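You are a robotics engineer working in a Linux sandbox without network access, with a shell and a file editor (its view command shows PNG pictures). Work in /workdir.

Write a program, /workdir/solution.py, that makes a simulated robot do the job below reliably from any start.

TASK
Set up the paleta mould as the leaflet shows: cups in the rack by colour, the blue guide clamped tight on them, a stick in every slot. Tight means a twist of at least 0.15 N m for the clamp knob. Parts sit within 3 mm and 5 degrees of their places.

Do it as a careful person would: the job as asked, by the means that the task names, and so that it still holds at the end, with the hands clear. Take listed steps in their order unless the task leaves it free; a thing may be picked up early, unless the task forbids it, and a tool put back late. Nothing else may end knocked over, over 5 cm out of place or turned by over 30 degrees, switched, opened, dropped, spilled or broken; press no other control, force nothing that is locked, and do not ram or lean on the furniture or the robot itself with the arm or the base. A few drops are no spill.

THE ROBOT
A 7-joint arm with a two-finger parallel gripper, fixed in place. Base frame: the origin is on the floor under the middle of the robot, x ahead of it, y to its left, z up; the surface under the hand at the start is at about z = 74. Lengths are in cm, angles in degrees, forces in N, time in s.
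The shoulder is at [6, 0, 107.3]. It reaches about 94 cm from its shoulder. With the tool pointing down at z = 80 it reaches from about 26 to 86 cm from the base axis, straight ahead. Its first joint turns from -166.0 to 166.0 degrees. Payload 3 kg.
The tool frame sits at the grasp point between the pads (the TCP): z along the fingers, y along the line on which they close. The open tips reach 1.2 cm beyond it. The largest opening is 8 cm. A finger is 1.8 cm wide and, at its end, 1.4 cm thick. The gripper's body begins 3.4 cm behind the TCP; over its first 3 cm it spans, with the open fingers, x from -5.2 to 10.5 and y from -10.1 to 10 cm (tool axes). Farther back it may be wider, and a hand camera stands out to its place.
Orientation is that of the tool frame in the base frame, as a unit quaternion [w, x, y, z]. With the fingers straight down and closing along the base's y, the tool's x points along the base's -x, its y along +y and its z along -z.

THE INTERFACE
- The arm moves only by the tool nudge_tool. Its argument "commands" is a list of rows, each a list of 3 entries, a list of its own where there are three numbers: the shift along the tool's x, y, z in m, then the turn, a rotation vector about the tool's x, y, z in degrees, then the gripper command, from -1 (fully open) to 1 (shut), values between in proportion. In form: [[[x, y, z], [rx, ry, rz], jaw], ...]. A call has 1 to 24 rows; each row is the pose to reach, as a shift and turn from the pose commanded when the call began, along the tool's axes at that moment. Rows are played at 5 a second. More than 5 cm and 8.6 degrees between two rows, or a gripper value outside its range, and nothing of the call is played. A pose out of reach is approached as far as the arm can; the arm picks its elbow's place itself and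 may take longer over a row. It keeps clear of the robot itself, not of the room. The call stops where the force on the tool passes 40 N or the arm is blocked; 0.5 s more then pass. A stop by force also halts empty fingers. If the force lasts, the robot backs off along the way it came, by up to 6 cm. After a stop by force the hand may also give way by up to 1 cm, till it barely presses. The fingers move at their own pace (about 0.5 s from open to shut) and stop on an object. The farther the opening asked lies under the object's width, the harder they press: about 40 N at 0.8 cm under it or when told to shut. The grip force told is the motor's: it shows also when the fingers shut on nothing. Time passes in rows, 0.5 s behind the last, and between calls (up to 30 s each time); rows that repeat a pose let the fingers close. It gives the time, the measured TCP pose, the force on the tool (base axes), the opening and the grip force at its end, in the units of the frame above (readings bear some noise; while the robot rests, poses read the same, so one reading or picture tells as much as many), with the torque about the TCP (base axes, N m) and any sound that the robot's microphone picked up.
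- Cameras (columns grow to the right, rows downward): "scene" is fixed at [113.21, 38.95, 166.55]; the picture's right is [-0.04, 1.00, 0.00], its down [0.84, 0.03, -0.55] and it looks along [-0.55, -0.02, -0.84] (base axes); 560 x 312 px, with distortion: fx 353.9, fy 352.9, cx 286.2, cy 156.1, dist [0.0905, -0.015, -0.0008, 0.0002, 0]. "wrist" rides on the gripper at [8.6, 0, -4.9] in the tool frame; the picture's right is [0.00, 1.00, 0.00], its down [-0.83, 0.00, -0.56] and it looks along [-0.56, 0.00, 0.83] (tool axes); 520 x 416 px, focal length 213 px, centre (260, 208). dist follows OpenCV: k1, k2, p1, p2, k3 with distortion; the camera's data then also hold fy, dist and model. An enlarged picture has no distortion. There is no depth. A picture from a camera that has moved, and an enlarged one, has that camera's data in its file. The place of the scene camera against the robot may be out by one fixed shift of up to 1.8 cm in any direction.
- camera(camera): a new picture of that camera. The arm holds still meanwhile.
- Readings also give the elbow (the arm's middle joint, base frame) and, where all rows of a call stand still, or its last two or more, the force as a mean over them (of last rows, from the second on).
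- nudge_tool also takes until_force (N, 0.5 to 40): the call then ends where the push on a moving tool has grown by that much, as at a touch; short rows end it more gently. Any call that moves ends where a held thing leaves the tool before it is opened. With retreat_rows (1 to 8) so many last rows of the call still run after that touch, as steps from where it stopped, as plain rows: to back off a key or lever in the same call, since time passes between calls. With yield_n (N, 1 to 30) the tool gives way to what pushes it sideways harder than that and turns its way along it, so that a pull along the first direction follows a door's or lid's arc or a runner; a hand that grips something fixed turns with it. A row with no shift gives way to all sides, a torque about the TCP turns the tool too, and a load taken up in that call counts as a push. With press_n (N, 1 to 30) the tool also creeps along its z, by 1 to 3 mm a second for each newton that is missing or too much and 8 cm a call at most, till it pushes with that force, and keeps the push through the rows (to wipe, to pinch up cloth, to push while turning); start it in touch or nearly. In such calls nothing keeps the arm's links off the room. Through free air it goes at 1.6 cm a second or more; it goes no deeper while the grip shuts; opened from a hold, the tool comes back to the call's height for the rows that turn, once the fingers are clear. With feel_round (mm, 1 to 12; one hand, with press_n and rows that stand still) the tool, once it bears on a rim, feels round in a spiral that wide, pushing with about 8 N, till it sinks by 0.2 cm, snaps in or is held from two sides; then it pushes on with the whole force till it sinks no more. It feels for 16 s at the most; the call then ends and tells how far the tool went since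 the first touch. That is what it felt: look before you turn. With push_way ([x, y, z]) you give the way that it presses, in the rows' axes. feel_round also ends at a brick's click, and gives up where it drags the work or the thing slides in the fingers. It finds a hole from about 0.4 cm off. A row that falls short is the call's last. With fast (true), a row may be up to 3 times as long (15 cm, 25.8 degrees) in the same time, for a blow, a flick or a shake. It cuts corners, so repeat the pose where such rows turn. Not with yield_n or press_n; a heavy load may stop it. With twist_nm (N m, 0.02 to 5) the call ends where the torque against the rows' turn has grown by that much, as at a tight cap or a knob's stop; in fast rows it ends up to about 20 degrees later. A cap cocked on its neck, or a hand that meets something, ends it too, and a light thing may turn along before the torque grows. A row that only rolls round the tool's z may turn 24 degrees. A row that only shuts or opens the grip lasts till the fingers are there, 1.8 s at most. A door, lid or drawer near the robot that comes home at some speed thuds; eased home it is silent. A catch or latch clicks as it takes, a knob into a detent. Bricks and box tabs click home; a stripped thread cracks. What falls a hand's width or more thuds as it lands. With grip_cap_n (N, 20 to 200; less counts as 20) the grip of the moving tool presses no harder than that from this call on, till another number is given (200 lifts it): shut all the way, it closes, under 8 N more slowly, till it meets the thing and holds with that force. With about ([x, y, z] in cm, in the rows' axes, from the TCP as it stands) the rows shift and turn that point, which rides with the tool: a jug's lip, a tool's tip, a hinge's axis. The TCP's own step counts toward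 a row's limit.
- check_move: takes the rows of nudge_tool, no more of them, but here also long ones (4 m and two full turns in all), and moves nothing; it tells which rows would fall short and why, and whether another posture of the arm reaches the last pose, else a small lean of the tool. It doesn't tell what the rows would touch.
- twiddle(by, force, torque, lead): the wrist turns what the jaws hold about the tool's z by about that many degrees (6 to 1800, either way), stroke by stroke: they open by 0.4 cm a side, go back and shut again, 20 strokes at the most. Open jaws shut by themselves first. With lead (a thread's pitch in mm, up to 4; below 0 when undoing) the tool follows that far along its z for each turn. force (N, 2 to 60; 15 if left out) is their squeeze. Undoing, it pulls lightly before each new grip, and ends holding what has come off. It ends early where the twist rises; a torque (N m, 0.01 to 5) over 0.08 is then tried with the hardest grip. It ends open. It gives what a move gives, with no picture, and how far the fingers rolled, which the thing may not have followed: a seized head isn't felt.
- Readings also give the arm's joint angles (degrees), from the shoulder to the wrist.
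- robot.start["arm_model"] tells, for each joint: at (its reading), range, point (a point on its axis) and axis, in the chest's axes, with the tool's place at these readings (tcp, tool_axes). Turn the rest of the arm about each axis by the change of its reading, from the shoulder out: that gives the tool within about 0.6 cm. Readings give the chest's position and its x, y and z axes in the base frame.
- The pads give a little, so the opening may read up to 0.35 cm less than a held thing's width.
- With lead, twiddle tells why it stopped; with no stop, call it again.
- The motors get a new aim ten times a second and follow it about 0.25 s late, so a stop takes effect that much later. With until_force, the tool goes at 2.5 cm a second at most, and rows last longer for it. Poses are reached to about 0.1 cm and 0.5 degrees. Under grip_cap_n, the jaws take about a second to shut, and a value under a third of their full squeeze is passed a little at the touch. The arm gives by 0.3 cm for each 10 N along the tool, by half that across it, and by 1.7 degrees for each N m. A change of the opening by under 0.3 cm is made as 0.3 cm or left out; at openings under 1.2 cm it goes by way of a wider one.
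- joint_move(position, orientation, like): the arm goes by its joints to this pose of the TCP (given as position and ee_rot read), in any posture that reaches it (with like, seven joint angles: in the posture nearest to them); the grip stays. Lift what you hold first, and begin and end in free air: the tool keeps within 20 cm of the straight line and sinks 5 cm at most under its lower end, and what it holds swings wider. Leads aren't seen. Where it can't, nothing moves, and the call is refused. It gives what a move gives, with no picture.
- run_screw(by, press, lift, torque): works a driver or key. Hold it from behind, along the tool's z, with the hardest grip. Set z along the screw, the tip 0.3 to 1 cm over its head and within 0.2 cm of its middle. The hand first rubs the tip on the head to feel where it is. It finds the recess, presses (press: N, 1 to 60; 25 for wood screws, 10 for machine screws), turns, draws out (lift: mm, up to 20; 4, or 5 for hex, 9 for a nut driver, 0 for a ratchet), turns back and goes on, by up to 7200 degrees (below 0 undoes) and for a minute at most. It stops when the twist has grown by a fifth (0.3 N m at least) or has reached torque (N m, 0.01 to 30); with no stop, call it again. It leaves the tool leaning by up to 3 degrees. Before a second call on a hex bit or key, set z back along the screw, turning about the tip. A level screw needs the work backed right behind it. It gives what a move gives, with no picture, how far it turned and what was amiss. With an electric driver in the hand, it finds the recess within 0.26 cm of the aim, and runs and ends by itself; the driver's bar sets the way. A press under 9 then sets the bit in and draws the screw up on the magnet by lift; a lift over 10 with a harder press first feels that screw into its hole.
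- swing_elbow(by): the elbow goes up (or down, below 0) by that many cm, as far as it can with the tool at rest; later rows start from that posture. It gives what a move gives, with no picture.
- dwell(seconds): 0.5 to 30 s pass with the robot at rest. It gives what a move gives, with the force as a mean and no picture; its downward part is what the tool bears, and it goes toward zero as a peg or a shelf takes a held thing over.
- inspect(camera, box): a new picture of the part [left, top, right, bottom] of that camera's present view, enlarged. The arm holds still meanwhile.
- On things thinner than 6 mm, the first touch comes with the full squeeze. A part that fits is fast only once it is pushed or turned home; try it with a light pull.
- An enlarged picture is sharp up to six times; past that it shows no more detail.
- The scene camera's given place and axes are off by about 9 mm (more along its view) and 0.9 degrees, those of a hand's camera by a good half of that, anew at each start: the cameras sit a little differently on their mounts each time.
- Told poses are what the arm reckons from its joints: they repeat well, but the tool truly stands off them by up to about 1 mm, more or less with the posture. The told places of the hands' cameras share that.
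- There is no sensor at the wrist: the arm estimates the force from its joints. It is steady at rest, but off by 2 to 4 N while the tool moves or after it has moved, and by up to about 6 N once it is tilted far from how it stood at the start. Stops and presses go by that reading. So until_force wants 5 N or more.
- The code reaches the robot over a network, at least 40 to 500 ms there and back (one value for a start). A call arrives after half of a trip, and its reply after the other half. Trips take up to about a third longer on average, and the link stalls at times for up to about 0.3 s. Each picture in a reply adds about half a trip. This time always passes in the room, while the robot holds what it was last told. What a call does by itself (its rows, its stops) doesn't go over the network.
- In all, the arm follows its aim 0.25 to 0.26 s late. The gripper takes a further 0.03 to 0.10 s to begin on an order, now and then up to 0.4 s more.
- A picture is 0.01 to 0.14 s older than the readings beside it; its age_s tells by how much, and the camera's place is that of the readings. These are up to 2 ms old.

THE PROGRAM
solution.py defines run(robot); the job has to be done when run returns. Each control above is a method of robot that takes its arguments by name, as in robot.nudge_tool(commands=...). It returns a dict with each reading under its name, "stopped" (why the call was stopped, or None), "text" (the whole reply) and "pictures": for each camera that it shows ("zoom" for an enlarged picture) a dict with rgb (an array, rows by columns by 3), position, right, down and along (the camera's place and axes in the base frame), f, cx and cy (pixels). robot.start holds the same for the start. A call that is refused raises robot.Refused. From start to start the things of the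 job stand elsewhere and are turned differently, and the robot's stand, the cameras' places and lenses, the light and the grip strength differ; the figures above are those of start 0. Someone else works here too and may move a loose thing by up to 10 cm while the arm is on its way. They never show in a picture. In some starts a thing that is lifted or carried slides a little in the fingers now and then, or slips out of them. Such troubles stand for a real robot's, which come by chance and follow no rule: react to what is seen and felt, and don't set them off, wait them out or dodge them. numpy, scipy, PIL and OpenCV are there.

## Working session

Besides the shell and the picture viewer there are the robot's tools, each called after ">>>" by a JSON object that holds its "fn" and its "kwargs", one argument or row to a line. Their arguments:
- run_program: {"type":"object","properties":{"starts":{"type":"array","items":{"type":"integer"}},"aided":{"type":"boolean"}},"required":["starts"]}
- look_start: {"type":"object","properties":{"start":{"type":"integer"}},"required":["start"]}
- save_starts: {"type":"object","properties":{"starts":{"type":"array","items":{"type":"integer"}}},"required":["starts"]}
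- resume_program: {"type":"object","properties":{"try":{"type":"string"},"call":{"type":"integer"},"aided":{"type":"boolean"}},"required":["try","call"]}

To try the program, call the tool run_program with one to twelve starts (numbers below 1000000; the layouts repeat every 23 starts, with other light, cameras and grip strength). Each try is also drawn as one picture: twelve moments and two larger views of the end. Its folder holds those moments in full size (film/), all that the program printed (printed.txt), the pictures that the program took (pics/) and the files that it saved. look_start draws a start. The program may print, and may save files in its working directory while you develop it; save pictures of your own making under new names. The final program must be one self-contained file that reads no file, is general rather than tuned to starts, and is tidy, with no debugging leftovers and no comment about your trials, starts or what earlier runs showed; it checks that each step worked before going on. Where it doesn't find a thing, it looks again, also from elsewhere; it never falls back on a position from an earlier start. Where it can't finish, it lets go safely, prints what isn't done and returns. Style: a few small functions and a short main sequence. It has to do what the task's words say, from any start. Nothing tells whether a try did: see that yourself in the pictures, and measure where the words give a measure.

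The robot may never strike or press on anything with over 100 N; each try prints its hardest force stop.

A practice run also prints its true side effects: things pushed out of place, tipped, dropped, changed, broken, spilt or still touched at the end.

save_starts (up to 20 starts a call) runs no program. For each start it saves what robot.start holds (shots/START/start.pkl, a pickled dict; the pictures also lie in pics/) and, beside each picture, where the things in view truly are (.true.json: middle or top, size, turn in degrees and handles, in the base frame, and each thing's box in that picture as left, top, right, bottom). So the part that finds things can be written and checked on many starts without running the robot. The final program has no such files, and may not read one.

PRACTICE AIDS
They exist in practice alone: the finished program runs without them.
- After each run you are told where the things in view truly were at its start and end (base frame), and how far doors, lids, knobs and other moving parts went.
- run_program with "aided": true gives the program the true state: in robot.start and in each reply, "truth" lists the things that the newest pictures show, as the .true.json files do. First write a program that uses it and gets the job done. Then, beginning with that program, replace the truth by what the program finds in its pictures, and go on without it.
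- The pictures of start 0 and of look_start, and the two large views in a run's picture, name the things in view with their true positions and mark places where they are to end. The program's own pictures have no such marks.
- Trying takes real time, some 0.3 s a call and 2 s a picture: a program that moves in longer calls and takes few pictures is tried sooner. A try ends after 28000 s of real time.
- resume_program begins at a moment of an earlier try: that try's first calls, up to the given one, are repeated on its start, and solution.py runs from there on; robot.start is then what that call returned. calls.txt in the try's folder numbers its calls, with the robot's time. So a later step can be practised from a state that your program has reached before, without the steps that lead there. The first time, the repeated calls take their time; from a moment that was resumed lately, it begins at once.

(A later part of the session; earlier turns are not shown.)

```bash
cd /workdir; cut -c1-200 runs/027_start1/out.txt | head -70
```

```text
[256] 0 [   2.53   -3.18   15.68 -126.53  127.38    0.  ]
[267] seek stick 7 0.51 [-12.79 -10.42  -0.03  10.12  83.81   4.28]
[267] seek stick 20 0.88 [-16.07 -10.18  -0.38   5.14  84.1   -1.12]
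[277] seek stick 7 0.8 [-16.06 -10.16  -0.43   6.85  83.92   0.58]
[277] plan stick 12.65 [-16.06 -10.16  -0.43   6.85  83.92   0.58] hold [ -1.27   0.     2.63   0.   114.     0.  ] 1.0 stop [   9.47  -32.4     0.1   118.55   16.96 -118.55]
[282] hover stick 0.87 [-0.01  0.02  0.02 -0.02  0.    0.  ]
[284] lower False [-0.07  0.04  0.28 -0.07 -0.13 -0.12] [2.4 0.9 1.6]
[285] grip 0.92 [-0.07  0.04  0.28 -0.07 -0.13 -0.12]
[286] TROUBLE the stick sits badly in the hand [ -13.54  -10.42    4.24   -4.07 -161.91   -8.04] 0.92
[292] lower False [ 0.04  0.01  0.07  0.05 -0.25 -0.14] [ 0.1 -2.   1.3]
[307] seek stick 7 0.9 [  2.05 -33.07   0.19  23.49  88.29 -21.33]
[307] seek stick 20 0.88 [  2.06 -33.05   0.24  21.89  89.06 -23.1 ]
[316] seek stick 7 0.86 [  2.03 -33.09   0.12  29.92  85.36 -14.5 ]
[316] plan stick 2.95 [  2.03 -33.09   0.12  29.92  85.36 -14.5 ] hold [ -0.89   0.15   6.3  121.96 -11.04 122.29] 1.05 stop True
[321] lower False [ 0.01 -0.04 -0.32  0.    0.    0.1 ] [-2.1  1.   7.1]
[322] grip 0.89 [ 0.   -0.07 -0.33  0.03  0.11  0.1 ]
[329] lower True [-0.07 -0.01 -0.41 -0.22  0.05  0.1 ] [-0.8  0.2  1.5]
[341] seek stick 7 0.93 [  3.44 -31.78   0.18  21.47  88.8  -21.21]
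[341] plan stick 5.06 [  3.44 -31.78   0.18  21.47  88.8  -21.21] hold [ -1.31   0.     8.52   0.   122.     0.  ] 1.0 stop [ 2.6  9.3  0.9  0.   0.  -0. ]
[346] hover stick 0.93 [-0.01 -0.02 -0.05  0.    0.   -0.  ]
[348] lower True [ 0.04 -0.05 -0.13 -0.05  0.29  0.19] [-1.6 -1.2  2.7]
[349] grip 0.89 [ 0.04 -0.05 -0.13 -0.05  0.29  0.19]
[355] sight 0.69 [-0.28 -0.2  -0.07]
[357] sight stick 0.6 [-0.01  0.04] 0.28 [-0.1  -0.16 -0.03 -0.57  0.65 -0.72] tip [-0.37 -0.38  1.9 ]
[360] sight stick 0.7 [ 0.03 -0.02] 0.25 [ 0.01  0.01 -0.    0.11 -0.13  0.12] tip [-0.04  0.02  0.82]
[363] sight stick 0.69 [-0.01  0.  ] 0.27 [ 0.01  0.01 -0.01  0.01 -0.12  0.02] tip [-0.03  0.01  0.81]
[365] lower True [-4.06  0.05 -2.52  0.23 -0.01  0.08] [0.9 0.  1.1]
[368] sight stick 0.64 [-0.06  0.02] 0.27 [ 0.12 -0.03  0.01 -0.07 -0.84 -0.11] tip [0.02 0.08 1.09]
[370] lower True [-4.   -0.01 -2.5  -0.22 -0.08 -0.26] [0.2 0.  1.3]
[373] sight stick 0.61 [-0.02 -0.02] 0.27 [ 0.21  0.06  0.04  0.23 -1.44  0.25] tip [0.18 0.05 1.05]
[376] sight stick 0.76 [0.08 0.01] 0.29 [-0.01  0.02  0.    0.2   0.02  0.22] tip [0.2  0.09 0.81]
[379] sight stick 0.6 [-0.04 -0.02] 0.29 [-0.02  0.01 -0.    0.08  0.07  0.09] tip [-0.04  0.05  0.82]
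[382] sight stick 0.67 [-0.02  0.02] 0.27 [ 0.02 -0.   -0.   -0.02 -0.15 -0.02] tip [ 0.14 -0.02  0.83]
[385] lower False [ 0.05  0.01 -0.    0.03  0.1   0.21] [ 1.1 -0.5  2.3]
[389] seated stick False 0.21 [-0.12 -0.05 -0.03 -0.22  0.17 -0.03]
[402] pocket 0.16 [ 0.04  0.02  0.   -0.19 -1.54 -0.76]
[402] Traceback (most recent call last):
  File "solution.py", line 1728, in debug_run
    job(bench)
    ~~~^^^^^^^
  File "solution.py", line 1771, in job
    install(bench, stick, seat_stick)
    ~~~~~~~^^^^^^^^^^^^^^^^^^^^^^^^^^
  File "solution.py", line 1483, in install
    take_stock(bench, thing)
    ~~~~~~~~~~^^^^^^^^^^^^^^
  File "solution.py", line 1201, in take_stock
    locate(bench, thing)
    ~~~~~~^^^^^^^^^^^^^^
  File "solution.py", line 1166, in locate
    read_pockets(bench)
    ~~~~~~~~~~~~^^^^^^^
  File "solution.py", line 1137, in read_pockets
    poses += [pose] * (share > 0.35)
             ~~~~~~~^~~~~~~~~~~~~~~~
TypeError: can't multiply sequence by non-int of type 'numpy.bool'
```

```bash
cd /workdir && wc -l src/*.py && cat src/a_geom.py src/b_parts.py src/c_arm.py
```

```text
   83 src/a_geom.py
   71 src/b_parts.py
  172 src/c_arm.py
  206 src/d_see.py
  153 src/e_survey.py
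  208 src/f_things.py
  110 src/g_bench.py
  198 src/h_find.py
  101 src/i_plan.py
  199 src/j_handle.py
  182 src/k_steps.py
 1683 total
"""Sets up the paleta mould: cups by colour, guide, two clamp knobs, eight sticks.

Lengths are in cm and angles in degrees; poses are 4x4 matrices in the base frame.
"""
import itertools
from collections import namedtuple

import cv2
import numpy as np
from scipy.ndimage import binary_fill_holes
from scipy.optimize import least_squares
from scipy.spatial import ConvexHull
from scipy.spatial.transform import Rotation

X, Y, Z = np.eye(3)


class Trouble(Exception):
    """A step could not be done."""


# ---------------------------------------------------------------- poses

def shift(x=0.0, y=0.0, z=0.0):
    pose = np.eye(4)
    pose[:3, 3] = x, y, z
    return pose


def turn(x=0.0, y=0.0, z=0.0):
    """The pose that turns by a rotation vector."""
    pose = np.eye(4)
    pose[:3, :3] = cv2.Rodrigues(np.radians([x, y, z]).astype(float))[0]
    return pose


def inv(pose):
    return np.linalg.inv(pose)


def carry(pose, points):
    return np.asarray(points, float) @ pose[:3, :3].T + pose[:3, 3]


def rotvec(pose):
    return Rotation.from_matrix(pose[:3, :3]).as_rotvec(degrees=True)


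def unit(v):
    return v / np.maximum(np.linalg.norm(v, axis=-1, keepdims=True), 1e-9)


def angle(a, b):
    return np.degrees(np.arccos(np.clip(unit(a) @ unit(b), -1, 1)))


def heading(v):
    return np.degrees(np.arctan2(v[1], v[0]))


def apart(a, b):
    return np.linalg.norm(a[:3, 3] - b[:3, 3])


def level(point, yaw):
    return shift(*point) @ turn(z=yaw)


def downward(point, yaw, lean=0.0):
    """A tool pose whose camera looks toward yaw; with lean > 0 the fingers point that way too."""
    return level(point, yaw) @ turn(y=180 - lean)


def between(a, b, step=4.0, turn_step=7.0):
    """Poses on the straight way from a to b, without a."""
    spin = rotvec(inv(a) @ b)
    count = int(max(apart(a, b) / step, np.linalg.norm(spin) / turn_step)) + 1
    return [shift(*(b[:3, 3] - a[:3, 3]) * k) @ a @ turn(*spin * k)
            for k in np.arange(1, count + 1) / count]


def grid(*axes):
    return np.stack(np.meshgrid(*axes, indexing="ij"), -1)


# ---------------------------------------------------------------- what the things look like
# The rack's frame lies on the board, under the rack's middle: x toward its label, y along it.
# The board's frame is that of a rack in its usual place.

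BOARD_HEIGHT = 75.2
TABLE_DROP = 1.2
TABLE = (-32.0, -60.0, -6.0), (48.0, 60.0, -TABLE_DROP)
BOARD = (-11.0, -39.9, -TABLE_DROP), (21.8, 39.9, 0.0)
RACK_BOXES = [((-6.0, -15.4, 0), (6.0, 15.4, 0.3)), ((-5.2, -13.2, 0), (5.2, 13.2, 6.2)),
              ((-5.2, 13.1, 0), (5.2, 15.3, 9.3)), ((-5.2, -15.3, 0), (5.2, -13.1, 9.3)),
              ((-0.3, 13.9, 9), (0.3, 14.5, 11.5)), ((-0.3, -14.5, 9), (0.3, -13.9, 11.5))]
SUPPORTS = [((10.0, y - 0.6, 0), (18.0, y + 0.6, 1.2)) for y in (-9.5, 9.5)]
COLUMNS = (-9.3, -3.1, 3.1, 9.3)
PLACES = [(x, y) for y in COLUMNS for x in (-2.6, 2.6)]
STUDS = (-14.2, 14.2)
WINDOW_TOP, BLOCK_TOP, STUD_TOP = 6.15, 9.3, 11.5
GUIDE_THICK = 0.8
GUIDE_TOP, THREAD_START = BLOCK_TOP + GUIDE_THICK, STUD_TOP - 0.75
DOTS = np.array([(x, y + side, 0) for x in (-2.4, 2.4) for y in COLUMNS for side in (-1.55, 1.55)])
HOLDER = (-4.8, -8.4, 0.0), (4.8, 8.4, 3.0)
HOLDER_PLACE, GUIDE_PLACE = (2.5, 29.8, 0.0), (14.0, 0.0, 2.0)
POCKETS = [(x, y) for y in (-6.3, -2.1, 2.1, 6.3) for x in (-3.0, 3.0)]
LEAFLET_WIDTH, LEAFLET_HEIGHT, LEAFLET_LEAN = 42.0, 29.9, 30.0
PADS = np.array([(0.9, -4.9, 1.04), (0.9, 4.9, 1.04)])
FINGERTIP = np.array([-0.9, 0.0, 1.1])
WOOD = np.array([190.0, 157.0, 112.0])
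MARGIN = 0.65
CUP_SEAT, STICK_SEAT, STICK_LENGTH = 0.5, 0.9, 11.4
KNOB_TWIST = 0.3
COLOURS = ("red", "yellow", "green", "purple")


def outline(half_x, half_y, z=0.0, x=0.0, y=0.0):
    """The four edges of a level rectangle, each as its two ends, counter-clockwise."""
    return loop(np.array([(x + a * half_x, y + b * half_y, z) for a, b in ((1, 1), (-1, 1), (-1, -1), (1, -1))]))


def ring(half_x, half_y, z, radius, count=16):
    """Points round a level rectangle with rounded corners."""
    a = (np.arange(count) + 0.5) * 2 * np.pi / count
    return np.stack([np.sign(np.cos(a)) * (half_x - radius) + radius * np.cos(a),
                     np.sign(np.sin(a)) * (half_y - radius) + radius * np.sin(a), np.full(count, z)], 1)


def loop(points):
    return np.stack([points, np.roll(points, -1, 0)], 1)


def lathe(*profile):
    return np.concatenate([ring(radius, radius, z, radius, 24) for radius, z in profile])


def prism(half_x, half_y, radius, *heights):
    return np.concatenate([ring(half_x, half_y, z, radius) for z in heights])


def box(pose, low, high):
    """An obstacle: the pose of its middle and its half sizes."""
    low, high = np.array(low, float), np.array(high, float)
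    return pose @ shift(*(low + high) / 2), (high - low) / 2


RACK_EDGES = np.concatenate([outline(1.25, 2.54, WINDOW_TOP, x, y) for x, y in PLACES]
                            + [outline(5.0, 1.08, BLOCK_TOP, 0, y) for y in STUDS])
BOARD_EDGES = outline(16.4, 39.9, 0, 5.4)
STUD = lathe((0.3, BLOCK_TOP), (0.3, STUD_TOP - 0.1), (0.2, STUD_TOP))
HOLDER_EDGES = outline(4.8, 8.4, 3.0)
LEAFLET_FACE = shift(z=0.6) @ turn(y=-LEAFLET_LEAN) @ shift(z=LEAFLET_HEIGHT / 2) @ turn(y=90)
LEAFLET_EDGES = carry(LEAFLET_FACE, outline(LEAFLET_HEIGHT / 2, LEAFLET_WIDTH / 2))


# ---------------------------------------------------------------- the arm's shape and reach

def hand_balls(opening):
    """Balls (x, y, z, radius) in the tool's frame that stand for fingers, body, camera and mount."""
    balls = []
    for side in (-1, 1):
        pad = opening / 2
        balls += [(x, side * (pad + y), z, 0.4) for x in (-0.5, 0.5) for y in (0.4, 1.0) for z in (0.8, 0.2, -0.4)]
        balls += [(x, side * (pad + y), z, 0.55) for x in (-0.45, 0.45) for y, z in ((1.4, -1.3), (2.0, -2.3), (2.1, -3.1))]
    balls += [(x, y, -4.3, 0.95) for x in (-1.15, 1.15) for y in np.linspace(-9.1, 9.1, 15)]
    balls += [(0, y, z, 2.6) for y in np.linspace(-7.6, 7.6, 7) for z in (-6.3, -9.0)]
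    balls += [(x, y, z, 0.6) for x in (-4.75, -3.5) for y in (-1.05, 0, 1.05) for z in (-5.2, -8.0)]
    balls += [(9.3, 0, -6.3, 1.85), (6.8, 0, -7.8, 1.0), (5.0, 0, -8.7, 1.0)]
    balls += [(0, 0, -13.0, 4.7), (0, -6.0, -13.0, 3.6), (0, 8.5, -12.0, 2.2)]
    return np.array(balls)


def distance_to(boxes, points):
    """The signed distance of each point to the nearest box."""
    nearest = np.full(points.shape[:-1], 99.0)
    for pose, half in boxes:
        out = np.abs((points - pose[:3, 3]) @ pose[:3, :3]) - half
        nearest = np.minimum(nearest, np.linalg.norm(np.maximum(out, 0), axis=-1) + np.minimum(out.max(-1), 0))
    return nearest


def clearance(boxes, poses, balls):
    """For each pose, the least gap between the balls that ride on it and the boxes."""
    poses = np.asarray(poses)
    points = balls[:, :3] @ poses[:, :3, :3].transpose(0, 2, 1) + poses[:, None, :3, 3]
    return (distance_to(boxes, points) - balls[:, 3]).min(1)


class Linkage:
    """Forward and inverse kinematics for many postures at once."""

    def __init__(self, start):
        model = start["arm_model"]
        chest = shift(*start["chest position"])
        chest[:3, :3] = np.transpose(start["chest axes"])
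        self.points = carry(chest, model["point"])
        self.axes = unit(np.array(model["axis"]) @ chest[:3, :3].T)
        self.at, self.range = np.array(model["at"]), np.array(model["range"])
        self.tool = shift(*carry(chest, model["tcp"]))
        self.tool[:3, :3] = Rotation.from_matrix(chest[:3, :3] @ np.transpose(model["tool_axes"])).as_matrix()
        self.shoulder = self.points[1]
        p, a = self.points, self.axes
        forearm = [(22, 0, 5.8), (18, 4.5, 4.8), (13, 7.5, 3.4), (8, 8.5, 3.4), (12, 3, 4.0), (0, 7.5, 5.0), (0, 4, 5.2)]
        self.balls = {
            2: [(*p[2] - d * a[2], 5.8) for d in (1, 7, 13, 19)] + [(*p[3] + d * a[3], 5.5) for d in (-6, -2, 2, 6)],
            3: [(*p[4] - d * a[4], 5.8) for d in (28, 33)],
            4: [(*p[4] - d * a[4] + side * a[5], radius) for d, side, radius in forearm],
            5: [(*p[4], 4.9), (*(p[4] + p[6] - 10.7 * a[6]) / 2, 4.9)] + [(*p[6] - d * a[6], 4.6) for d in (7, 11, 15)]}

    def frames(self, joints):
        """How each link has moved since the start, for rows of joint angles."""
        moved, frames = np.eye(4), []
        for i in range(7):
            spin = Rotation.from_rotvec(np.outer(joints[:, i] - self.at[i], self.axes[i]), degrees=True).as_matrix()
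            step = np.tile(np.eye(4), (len(joints), 1, 1))
            step[:, :3, :3], step[:, :3, 3] = spin, self.points[i] - spin @ self.points[i]
            moved = moved @ step
            frames.append(moved)
        return frames

    def poses(self, joints):
        return self.frames(joints)[6] @ self.tool

    def solve(self, poses):
        """The elbow-up joint angles for each tool pose, and whether they reach it."""
        poses = np.asarray(poses)
        bearing = np.degrees(np.arctan2(*(poses[:, :3, 3] - self.shoulder).T[1::-1]))
        joints = np.tile([0.0, 30, 0, 95, 0, 55, 0], (len(poses), 1))
        joints[:, 0] = bearing
        joints[:, 6] = bearing - np.degrees(np.arctan2(-poses[:, 0, 1], poses[:, 1, 1]))
        free = [0, 1, 3, 4, 5, 6]
        for damping in np.geomspace(8, 0.02, 22):
            frames = self.frames(joints)
            now = frames[6] @ self.tool
            spin = Rotation.from_matrix(poses[:, :3, :3] @ now[:, :3, :3].transpose(0, 2, 1)).as_rotvec()
            miss = np.concatenate([poses[:, :3, 3] - now[:, :3, 3], 20 * spin], 1)
            axes = np.stack([frames[i][:, :3, :3] @ self.axes[i] for i in free], 1)
            pivots = np.stack([frames[i][:, :3, :3] @ self.points[i] + frames[i][:, :3, 3] for i in free], 1)
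            rates = np.concatenate([np.cross(axes, now[:, None, :3, 3] - pivots), 20 * axes], 2)
            step = np.linalg.solve(rates @ rates.transpose(0, 2, 1) + damping ** 2 * np.eye(6), rates @ miss[..., None])
            joints[:, free] += np.clip(np.degrees(step[..., 0]), -25, 25)
            joints[:, 3] = np.maximum(joints[:, 3], 31)
        joints[:, 6] = (joints[:, 6] - self.range[6].mean() + 180) % 360 + self.range[6].mean() - 180
        spare = np.array([8, 3, 0, 12, 60, 12, 14])
        inside = (joints > self.range[:, 0] + spare) & (joints < self.range[:, 1] - spare)
        return joints, (np.linalg.norm(miss, axis=1) < 0.05) & inside.all(1)

    def clearance(self, boxes, joints):
        frames = self.frames(joints)
        return np.min([clearance(boxes, frames[i], np.array(balls)) for i, balls in self.balls.items()], 0)


# ---------------------------------------------------------------- moving and looking

class Arm:
    """The robot, in absolute poses, with its corrected cameras."""

    def __init__(self, robot):
        self.robot = robot
        self.linkage = Linkage(robot.start)
        self.opening = 8.0
        self.mounts = []
        self.skew = {"wrist": np.eye(4), "scene": np.eye(4)}
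        self.gain = {"wrist": np.ones(3), "scene": np.ones(3)}
        self.note(robot.start)
        self.steady(robot.start["pictures"]["wrist"])

    def note(self, reply):
        w, x, y, z = reply["ee_rot"]
        self.pose = shift(*reply["position"])
        self.pose[:3, :3] = Rotation.from_quat([x, y, z, w]).as_matrix()
        self.joints, self.width = np.array(reply["joint angles"]), reply["width"]
        self.force, self.steadied = np.array(reply["force"]), False
        return reply

    def steady(self, picture):
        """Takes the tool's pose from the hand camera's place, which is told with less noise."""
        camera = camera_pose(picture)
        if not self.steadied:
            self.mounts.append(inv(self.pose) @ camera)
        mount = np.mean(self.mounts, 0)
        mount[:3, :3] = Rotation.from_matrix(mount[:3, :3]).as_matrix()
        self.pose, self.steadied = camera @ inv(mount), True

    def follow(self, poses, **options):
        """Moves through the poses; gives the reason for a stop, or None."""
        for first in range(0, len(poses), 24):
            steps = [inv(self.pose) @ pose for pose in poses[first:first + 24]]
            rows = [[(step[:3, 3] / 100).tolist(), rotvec(step).tolist(), 1 - self.opening / 4] for step in steps]
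            reply = self.note(self.robot.nudge_tool(commands=rows, **options))
            if reply["stopped"]:
                return reply["stopped"]
        return None

    def line(self, pose, step=3.0, **options):
        return self.follow(between(self.pose, pose, step) + [pose], **options)

    def rise(self, height, step=3.0):
        return self.line(shift(z=height) @ self.pose, step)

    def jaws(self, opening, **options):
        self.opening = float(np.clip(opening, 0, 8))
        self.follow([self.pose] * 3, **options)

    def raise_elbow(self):
        if abs(self.joints[2]) > 20:
            self.note(self.robot.swing_elbow(by=15))

    def look(self, camera="wrist"):
        picture = self.robot.camera(camera=camera)["pictures"][camera]
        if camera == "wrist":
            self.steady(picture)
        return View(self, camera, picture)

    def zoom(self, view, points, margin=8):
        """An enlarged picture of the points, or the view itself where that gains nothing."""
        size = np.array(view.rgb.shape[1::-1])
        pixels = view.project(np.reshape(points, (-1, 3)))
        low, high = np.clip(pixels.min(0) - margin, 0, size), np.clip(pixels.max(0) + margin, 0, size)
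        if (high - low).min() < 4 or ((high - low) / size).max() > 0.85:
            return view
        half = np.maximum((high - low) / 2, size / 12)
        middle = np.clip((low + high) / 2, half, size - half)
        frame = [int(v) for v in (*middle - half, *middle + half)]
        return View(self, view.camera, self.robot.inspect(camera=view.camera, box=frame)["pictures"]["zoom"])
```

```bash
cd /workdir && cat src/d_see.py src/e_survey.py
```

```text
# ---------------------------------------------------------------- pictures

def camera_pose(picture):
    pose = shift(*picture["position"])
    pose[:3, :3] = Rotation.from_matrix(np.transpose([picture[k] for k in ("right", "down", "along")])).as_matrix()
    return pose


class View:
    """One picture with its camera."""

    def __init__(self, arm, camera, picture):
        self.arm, self.camera, self.rgb = arm, camera, picture["rgb"]
        self.told, self.tool, self.width = camera_pose(picture), arm.pose, arm.width
        self.focal = np.array([picture["f"], picture.get("fy", picture["f"])])
        self.centre = np.array([picture["cx"], picture["cy"]]) - 0.5
        self.dist = picture.get("dist")
        self.tints = {}

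    @property
    def pose(self):
        return self.told @ self.arm.skew[self.camera]

    def project(self, points):
        local = carry(inv(self.pose), points)
        flat = np.clip(local[..., :2] / np.maximum(local[..., 2:], 1e-3), -9, 9)
        if self.dist is not None:
            k1, k2, p1, p2, k3 = self.dist
            x, y = flat[..., 0], flat[..., 1]
            r = np.minimum(x * x + y * y, 1.5)
            flat = flat * (1 + r * (k1 + r * (k2 + r * k3)))[..., None] + np.stack(
                [2 * p1 * x * y + p2 * (r + 2 * x * x), p1 * (r + 2 * y * y) + 2 * p2 * x * y], -1)
        return flat * self.focal + self.centre

    def scale(self, points):
        """Pixels to the cm at the points."""
        return self.focal[0] / np.linalg.norm(points - self.pose[:3, 3], axis=-1)

    def sees(self, points):
        """Which points lie in the picture and are not hidden by the hand that carries the camera."""
        pixels = self.project(points)
        seen = ((pixels > 2) & (pixels < np.array(self.rgb.shape[1::-1]) - 3)).all(-1)
        if self.camera == "wrist":
            eye, local = carry(inv(self.tool), self.pose[:3, 3]), carry(inv(self.tool), points)
            for x in (1.0, 0.0, -1.0):
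                share = (x - eye[0]) / np.minimum(local[..., 0] - eye[0], -1e-3)
                hit = eye + share[..., None] * (local - eye)
                aside = np.abs(hit[..., 1]) - self.width / 2
                finger = (aside > -0.1) & (aside < 1.6 + 0.5 * np.maximum(-hit[..., 2], 0)) & (hit[..., 2] < 1.35)
                seen &= ~((share < 1) & (finger | (hit[..., 2] < -2.6)))
        return seen

    def sample(self, image, points):
        return pick(image, self.project(points))

    def tint(self, name):
        """A map of how much each pixel looks like the named material; 0.5 is the border."""
        self.tints = self.tints or tints(self.rgb * self.arm.gain[self.camera], self.focal[0])
        return self.tints[name]


def pick(image, pixels):
    """The image's values at pixels of any array shape."""
    flat = np.float32(pixels).reshape(-1, 2)
    padded = np.concatenate([flat, np.zeros((-len(flat) % 256, 2), np.float32)]).reshape(-1, 256, 2)
    values = cv2.remap(image, padded, None, cv2.INTER_LINEAR, borderMode=cv2.BORDER_REPLICATE)
    return values.reshape(-1, *image.shape[2:])[:len(flat)].reshape(*pixels.shape[:-1], *image.shape[2:])


def ramp(value, low, high):
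    return np.clip((value - low) / (high - low), 0, 1)


def tints(rgb, focal):
    """For each material, a map of how much each pixel looks like it."""
    rgb = cv2.GaussianBlur(np.float32(rgb), (0, 0), 0.7)
    r, g, b = np.moveaxis(rgb, -1, 0)
    total = r + g + b + 10
    u, v = (r - g) / total, (g - b) / total
    maps = {"red": ramp(u, 0.2, 0.34) * ramp(v, 0.19, 0.12),
            "yellow": ramp(v - 0.35 * u, 0.115, 0.19) * ramp(u, -0.02, 0.04),
            "green": ramp(np.minimum(-u, v), 0.02, 0.1),
            "purple": ramp(np.minimum(1.5 * u, -v), 0.02, 0.12),
            "brass": ramp(v + 0.5 * u, 0.2, 0.27) * ramp(u, 0.0, 0.05),
            "black": ramp(total, 330, 200) * ramp(u + v, -0.085, -0.04) * ramp(u + v, 0.2, 0.13),
            "blue": ramp(-v, 0.03, 0.1) * ramp(u, 0.05, 0.02) * ramp(u - v, 0.0, 0.035),
            "warm": (r - b) / (r + b + 6),
            "wood": ramp(u + v, 0.03, 0.1) * ramp(total, 50, 110),
            "white": ramp(np.abs(u + v - 0.03), 0.13, 0.09) * ramp(total, 200, 330),
            "any": np.sqrt(rgb / 255)}
    hollows = {name: binary_fill_holes(maps[name] > 0.5) & (maps[name] <= 0.5) for name in COLOURS}
    for name in COLOURS:
        maps[name][np.any(list(hollows.values()), 0)] = 0
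        maps[name][hollows[name]] = 1
    maps["cup"] = np.max([maps[name] for name in COLOURS], 0)
    maps["cover"] = np.maximum(maps["cup"], maps["blue"])
    maps["black"] *= 1 - maps["cup"]
    maps["knob"] = np.maximum(maps["black"], maps["brass"])
    pale = cv2.GaussianBlur(np.log(g + 8) - 3 * u + 0.6 * maps["wood"], (0, 0), focal / 300)
    ridge = cv2.morphologyEx(pale, cv2.MORPH_TOPHAT, np.ones((int(focal / 24) * 2 + 1,) * 2, np.uint8))
    maps["stick"] = ramp(ridge, 0.05, 0.14) * maps["wood"] * (1 - maps["cup"])
    return maps


def balance(view, board):
    """Sets the camera's colour gains so that the board's wood has its usual colour."""
    points = carry(board, grid(np.arange(-10, 21.0), np.arange(-38, 39.0), [0.0]).reshape(-1, 3))
    colours = view.sample(np.float32(view.rgb), points[view.sees(points)])
    warm = (colours[:, 0] - colours[:, 2]) / (colours[:, 0] + colours[:, 2] + 6)
    colours = colours[(warm > np.percentile(warm, 45)) & (warm < np.percentile(warm, 85))]
    view.arm.gain[view.camera] = WOOD / np.median(colours[colours[:, 1] >= np.median(colours[:, 1])], 0)
    view.tints = {}


# ---------------------------------------------------------------- fitting edges

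def along(edges, spacing):
    """Points spread along the edges, and the way each edge runs."""
    counts = np.round(np.linalg.norm(edges[:, 1] - edges[:, 0], axis=1) / spacing + 0.3).astype(int)
    which = np.repeat(np.arange(len(edges)), counts)
    share = (np.arange(len(which)) - np.repeat(np.cumsum(counts) - counts, counts) + 0.5) / counts[which]
    ways = edges[which, 1] - edges[which, 0]
    return edges[which, 0] + ways * share[:, None], unit(ways)


def silhouette(view, pose, corners):
    """The edges that bound a convex body in the picture; the body lies to their left."""
    return loop(corners[cv2.convexHull(np.float32(view.project(carry(pose, corners))), clockwise=True, returnPoints=False)[:, 0]])


def snap(view, pose, edges, material, reach):
    """Searches across the edges, up to reach cm, for where the picture shows them."""
    points, ways = along(edges, max(0.2, np.linalg.norm(edges[:, 1] - edges[:, 0], axis=1).sum() / 300))
    seen = view.sees(carry(pose, points))
    points, ways = points[seen], ways[seen]
    if len(points) < 4:
        return None
    pixels, scale = view.project(carry(pose, points)), view.scale(carry(pose, points))
    run = unit(view.project(carry(pose, points + 0.02 * ways)) - pixels)
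    normal = np.stack([-run[:, 1], run[:, 0]], 1)
    span = np.maximum(reach * scale, 2.5)
    offsets = span[:, None] * np.linspace(-1, 1, 25)
    spots = pixels[:, None] + offsets[..., None] * normal[:, None]
    gap = np.maximum(span / 10, 0.8)[:, None, None] * normal[:, None]

    def drop(image, gap):
        return np.mean([pick(image, spots + k * run[:, None] - gap) - pick(image, spots + k * run[:, None] + gap) for k in (-1.5, 0, 1.5)], 0)

    change = drop(view.tint("any"), gap)
    step = 3 * np.linalg.norm(change, axis=-1)
    if material == "dark":
        step = np.maximum(-2 * change.sum(-1), 0)
    elif material == "warm":
        step = np.maximum(drop(view.tint(material), gap), 0)
    elif material != "any":
        step *= np.clip(drop(view.tint(material), 2.5 * gap) + (0.1 if reach > 0.3 else 0.7), 0.05, 1)
    best = np.clip((step * (1 - 0.5 * np.linspace(-1, 1, 25) ** 2)).argmax(1), 1, 23)
    rows = np.arange(len(best))
    before, peak, after = step[rows, best - 1], step[rows, best], step[rows, best + 1]
    nudge = np.clip((after - before) / np.maximum(4 * peak - 2 * (before + after), 1e-4), -1, 1)
    found = pixels + (offsets[rows, best] + nudge * span / 12)[:, None] * normal
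    return points, found, normal, np.clip(peak / 0.25, 0, 1), 1 / np.maximum(scale * reach / 5, 0.6)


def fit(views, pose, shape, spread, reaches, about=np.eye(4)):
    """Moves a pose till the shape's edges meet the pictures' edges.

    shape(view, pose) lists (edges, material); spread holds the expected errors of the three shifts
    and turns, in the frame `about` of the thing, with 0 for those that stay. Gives the pose and the
    share of the edges that was found.
    """
    spread = np.array(spread, float)
    free, values, base, back = spread > 0, np.zeros(np.count_nonzero(spread)), pose @ about, inv(about)

    def posed(values):
        full = np.zeros(6)
        full[free] = values * spread[free]
        return base @ shift(*full[:3]) @ turn(*full[3:]) @ back

    def misses(values):
        moved = posed(values)
        return np.concatenate([((view.project(carry(moved, points)) - found) * normal).sum(1) * sharpness
                               for view, (points, found, normal, _, sharpness) in matches])

    share = 0.0
    for reach in reaches:
        matches = [(view, snap(view, pose, edges, material, reach)) for view in views for edges, material in shape(view, pose)]
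        matches = [(view, match) for view, match in matches if match]
        if not matches:
            return pose, 0.0
        strength = np.concatenate([match[3] for _, match in matches])
        miss = misses(values)
        slope = np.stack([misses(values + 1e-3 * row) - miss for row in np.eye(len(values))], 1) / 1e-3
        step = np.zeros(len(values))
        for softness in (4, 2, 1.5, 1, 1):
            weight = strength / (1 + ((miss + slope @ step) / softness) ** 2) ** 2
            step = -np.linalg.solve((slope.T * weight) @ slope + 4 * np.eye(len(values)), (slope.T * weight) @ miss + 4 * values)
        values = values + step
        pose, share = posed(values), np.mean(strength * (np.abs(miss + slope @ step) < 1.5))
    return pose, share


def fixed(edges, material="any"):
    return lambda view, pose: [(edges, material)]


# ---------------------------------------------------------------- the board and what is fixed on it

def overhead(pose, half, cell):
    """A square grid of points on the plane of pose; rows run along x."""
    axis = np.arange(-half, half + cell / 2, cell)
    return carry(pose, grid(axis, axis, [0.0])[:, :, 0])


def best_match(picture, pattern, cell, yaws):
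    """The level pose, from the picture's middle, at which the pattern fits best, and how well."""
    size, best = len(picture), (-1.0, None)
    pattern = np.float32(pattern - pattern.mean())
    for yaw in yaws:
        turned = cv2.warpAffine(picture, cv2.getRotationMatrix2D(((size - 1) / 2,) * 2, -yaw, 1), (size, size),
                                borderMode=cv2.BORDER_REPLICATE)
        _, score, _, corner = cv2.minMaxLoc(cv2.matchTemplate(turned, pattern, cv2.TM_CCORR) / (pattern ** 2).sum())
        if score > best[0]:
            best = score, turn(z=yaw) @ shift(*(np.array(corner[::-1]) + np.array(pattern.shape) / 2 - size / 2) * cell)
    return best[1], best[0]


def spot(views, material, near, size, half, yaws, boxes=()):
    """Where on the plane of near, clear of the boxes, a rectangle of the material stands out best, and how well."""
    cell, margin = 0.25, min(size) / 4 + 0.5
    points = overhead(near, half, cell)
    seen = [view.sees(points) for view in views]
    shown = sum(view.sample(view.tint(material), points) * mask for view, mask in zip(views, seen))
    picture = np.float32(shown / np.maximum(sum(seen), min(len(views), 2)))
    picture[picture > 0] *= distance_to(boxes, points[picture > 0]) > 0.5
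    spots = grid(*[np.arange(-count, count + 1) * cell for count in ((np.array(size) / 2 + margin) // cell)])
    pose, score = best_match(picture, ramp((np.array(size) / 2 - np.abs(spots)).min(-1), -cell / 2, cell / 2), cell, yaws)
    return near @ pose, score


def find_board(view):
    """The board's frame, roughly: a warm board on a cool table, with the blue guide on the label's side."""
    x, y = np.moveaxis(grid(np.arange(-24, 24.1), np.arange(-48, 48.1)), -1, 0)
    pattern = np.where((np.abs(x) < 16.4) & (np.abs(y) < 39.9), np.where(np.abs(y) < 16, 0.5, 1.0), 0.0)
    plane = shift(z=BOARD_HEIGHT)
    points = overhead(plane, 130, 1.0)
    warm = np.where(view.sees(points), np.clip(view.sample(view.tint("warm"), points), -0.1, 0.25), np.float32(0.03))
    pose, score = best_match(warm, pattern, 1.0, np.arange(0, 180, 3))
    if score < 0.12:
        return None
    middle = plane @ pose
    balance(view, middle @ shift(-5.4))
    guide = spot_guide(view, middle @ shift(z=2))
    if guide is None:
        return None
    board = middle @ turn(z=0 if (inv(middle) @ guide)[0, 3] > 0 else 180) @ shift(-5.4)
    return fit([view], board, fixed(BOARD_EDGES, "warm"), (3, 3, 0, 0, 0, 3), (3, 1.5, 0.8))[0]


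def find_leaflet(view, board):
    """The leaflet's foot: where a pale panel that faces the board stands out most from what is round it."""
    points, ways = along(LEAFLET_EDGES, 2.5)
    outward = np.cross(ways, LEAFLET_FACE[:3, 2])
    spots = grid(np.arange(-30, -8, 0.7), np.arange(-42, 42, 0.7), [-TABLE_DROP]).reshape(-1, 1, 3)
    pale, best = view.tint("any").min(-1) + view.tint("any")[..., 0], (-9, None)
    for yaw in np.arange(-16, 17, 2):
        inner, outer = (carry(board, spots + carry(turn(z=yaw), points + side * outward)) for side in (-0.7, 0.7))
        score = (np.clip(view.sample(pale, inner) - view.sample(pale, outer), -0.15, 0.25) * view.sees(outer)).mean(1)
        if score.max() > best[0]:
            best = score.max(), board @ level(spots[score.argmax(), 0], yaw)
    return best[1] if best[0] > 0.05 else None


def find_dots(view, pose, reach):
    """The pixel of each of the guide's dark dots near where pose puts it; NaN where there is none."""
    patch = grid(*[np.arange(-reach - 0.6, reach + 0.61, 0.04)] * 2, [0.0])[:, :, 0]
    middle, found = len(patch) // 2, np.full((len(DOTS), 2), np.nan)
    for i, dot in enumerate(DOTS):
        values = view.sample(view.tint("any")[..., 2].copy(), carry(pose, dot + patch)) ** 2
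        ground = np.percentile(values, 75)
        dark = np.clip((ground - values) / max(ground - np.percentile(values, 3), 1e-3), 0, 1)
        count, labels, stats, centres = cv2.connectedComponentsWithStats(np.uint8(dark > 0.5))
        round_ones = [k for k in range(1, count) if 170 < stats[k, 4] < 420 and 14 < stats[k, 2:4].min() and stats[k, 2:4].max() < 26]
        if round_ones and values.min() < 0.8 * ground:
            k = min(round_ones, key=lambda k: np.linalg.norm(centres[k] - middle))
            weight = np.clip(dark * 1.6 - 0.3, 0, 1) * cv2.dilate(np.uint8(labels == k), np.ones((5, 5)))
            spot = carry(pose, dot + (patch * weight[..., None]).sum((0, 1)) / weight.sum())
            if view.sees(spot + 0.4 * np.array([X, -X, Y, -Y])).all():
                found[i] = view.project(spot)
    return found


def spot_guide(view, near):
    """The guide's pose, roughly, on the plane of near."""
    pose, score = spot([view], "blue", near, (6.8, 30.5), 30, np.arange(-90, 90, 1.5))
    return pose if score > 0.15 else None


def find_pads(view):
    """The pixels of the outer corners of the two dark finger pads."""
    steps, corners = np.arange(-0.6, 0.6, 0.01), PADS.copy()
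    for corner in corners:
        outward = np.sign(corner[1]) * Y
        for across, run in ((outward, -Z), (Z, -outward)):
            points = corner + grid(steps, np.arange(0.3, 0.7, 0.05)) @ [across, run]
            bright = view.sample(view.tint("any"), carry(view.tool, points)).mean((1, 2))
            corner += across * steps[np.convolve(np.gradient(bright), np.hanning(15), "same").argmax()]
    return view.project(carry(view.tool, corners))


def calibrate(arm, views, guesses, pads):
    """Finds how the hand camera truly sits, and the guide's pose, from its dots and from views of the open fingers."""
    dots = [find_dots(view, guess, 0.7) for view, guess in zip(views, guesses)]
    if sum(np.isfinite(found[:, 0]).sum() >= 8 for found in dots) < 3:
        return None
    corners = np.median([find_pads(view) for view in pads], 0) if pads else None

    def misses(values):
        arm.skew["wrist"] = shift(*values[:3]) @ turn(*values[3:6])
        points = carry(guesses[0] @ shift(*values[6:9]) @ turn(z=values[9]), DOTS)
        far = [np.nan_to_num((view.project(points) - found) / view.scale(points)[:, None] / 0.02).ravel()
               for view, found in zip(views, dots)]
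        near = [(view.project(carry(view.tool, PADS)) - corners).ravel() / 0.07 for view in pads[-1:]]
        return np.concatenate(far + near + [values[:6] / 0.6, values[8:9] / 0.03])

    values = least_squares(misses, np.zeros(10)).x
    values = least_squares(misses, values, loss="soft_l1").x
    left = np.abs(misses(values))
    return guesses[0] @ shift(*values[6:9]) @ turn(z=values[9]) if np.median(left[left > 0]) < 2 else None


def rack_shape(view, pose):
    """The edges of the rack's windows, end blocks and studs that neither a cup nor the guide covers."""
    points, ways = along(RACK_EDGES, 0.6)
    bare = view.sample(cv2.dilate(view.tint("cover"), np.ones((7, 7))), carry(pose, points)) < 0.5
    pieces = np.stack([points - 0.3 * ways, points + 0.3 * ways], 1)[bare]
    return [(pieces, "any")] + [(silhouette(view, pose, STUD + y * Y), "any") for y in STUDS]


def covered_rack_shape(view, pose):
    """The dots of the guide on the rack."""
    return [(GUIDE.marks + GUIDE_TOP * Z, "dark")]


def find_rack(views, near):
    """The pose of the open rack within 15 cm of near, and the share of its edges that was found."""
    top, _ = spot(views, "white", near @ shift(z=WINDOW_TOP), (10.4, 30.6), 32, np.arange(-60, 60, 1.5))
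    guesses = [top @ shift(x, y, -WINDOW_TOP) for x in (-0.3, 0.3) for y in np.arange(-8, 8.1, 0.8)]
    return max((fit(views, guess, rack_shape, (1, 1, 0, 0, 0, 2), (0.8, 0.5, 0.3, 0.15, 0.1)) for guess in guesses),
               key=lambda found: found[1])


def find_covered_rack(views, near):
    """The same for the rack with the guide on it."""
    top, _ = spot(views, "blue", near @ shift(z=GUIDE_TOP), (6.8, 30.5), 32, np.arange(-60, 60, 1.0))
    return max((fit(views, top @ shift(0, y, -GUIDE_TOP), covered_rack_shape, (0.5, 0.5, 0, 0, 0, 1), (0.6, 0.4, 0.25, 0.15, 0.1))
                for y in np.arange(-2, 2.1, 0.5)), key=lambda found: found[1])
```

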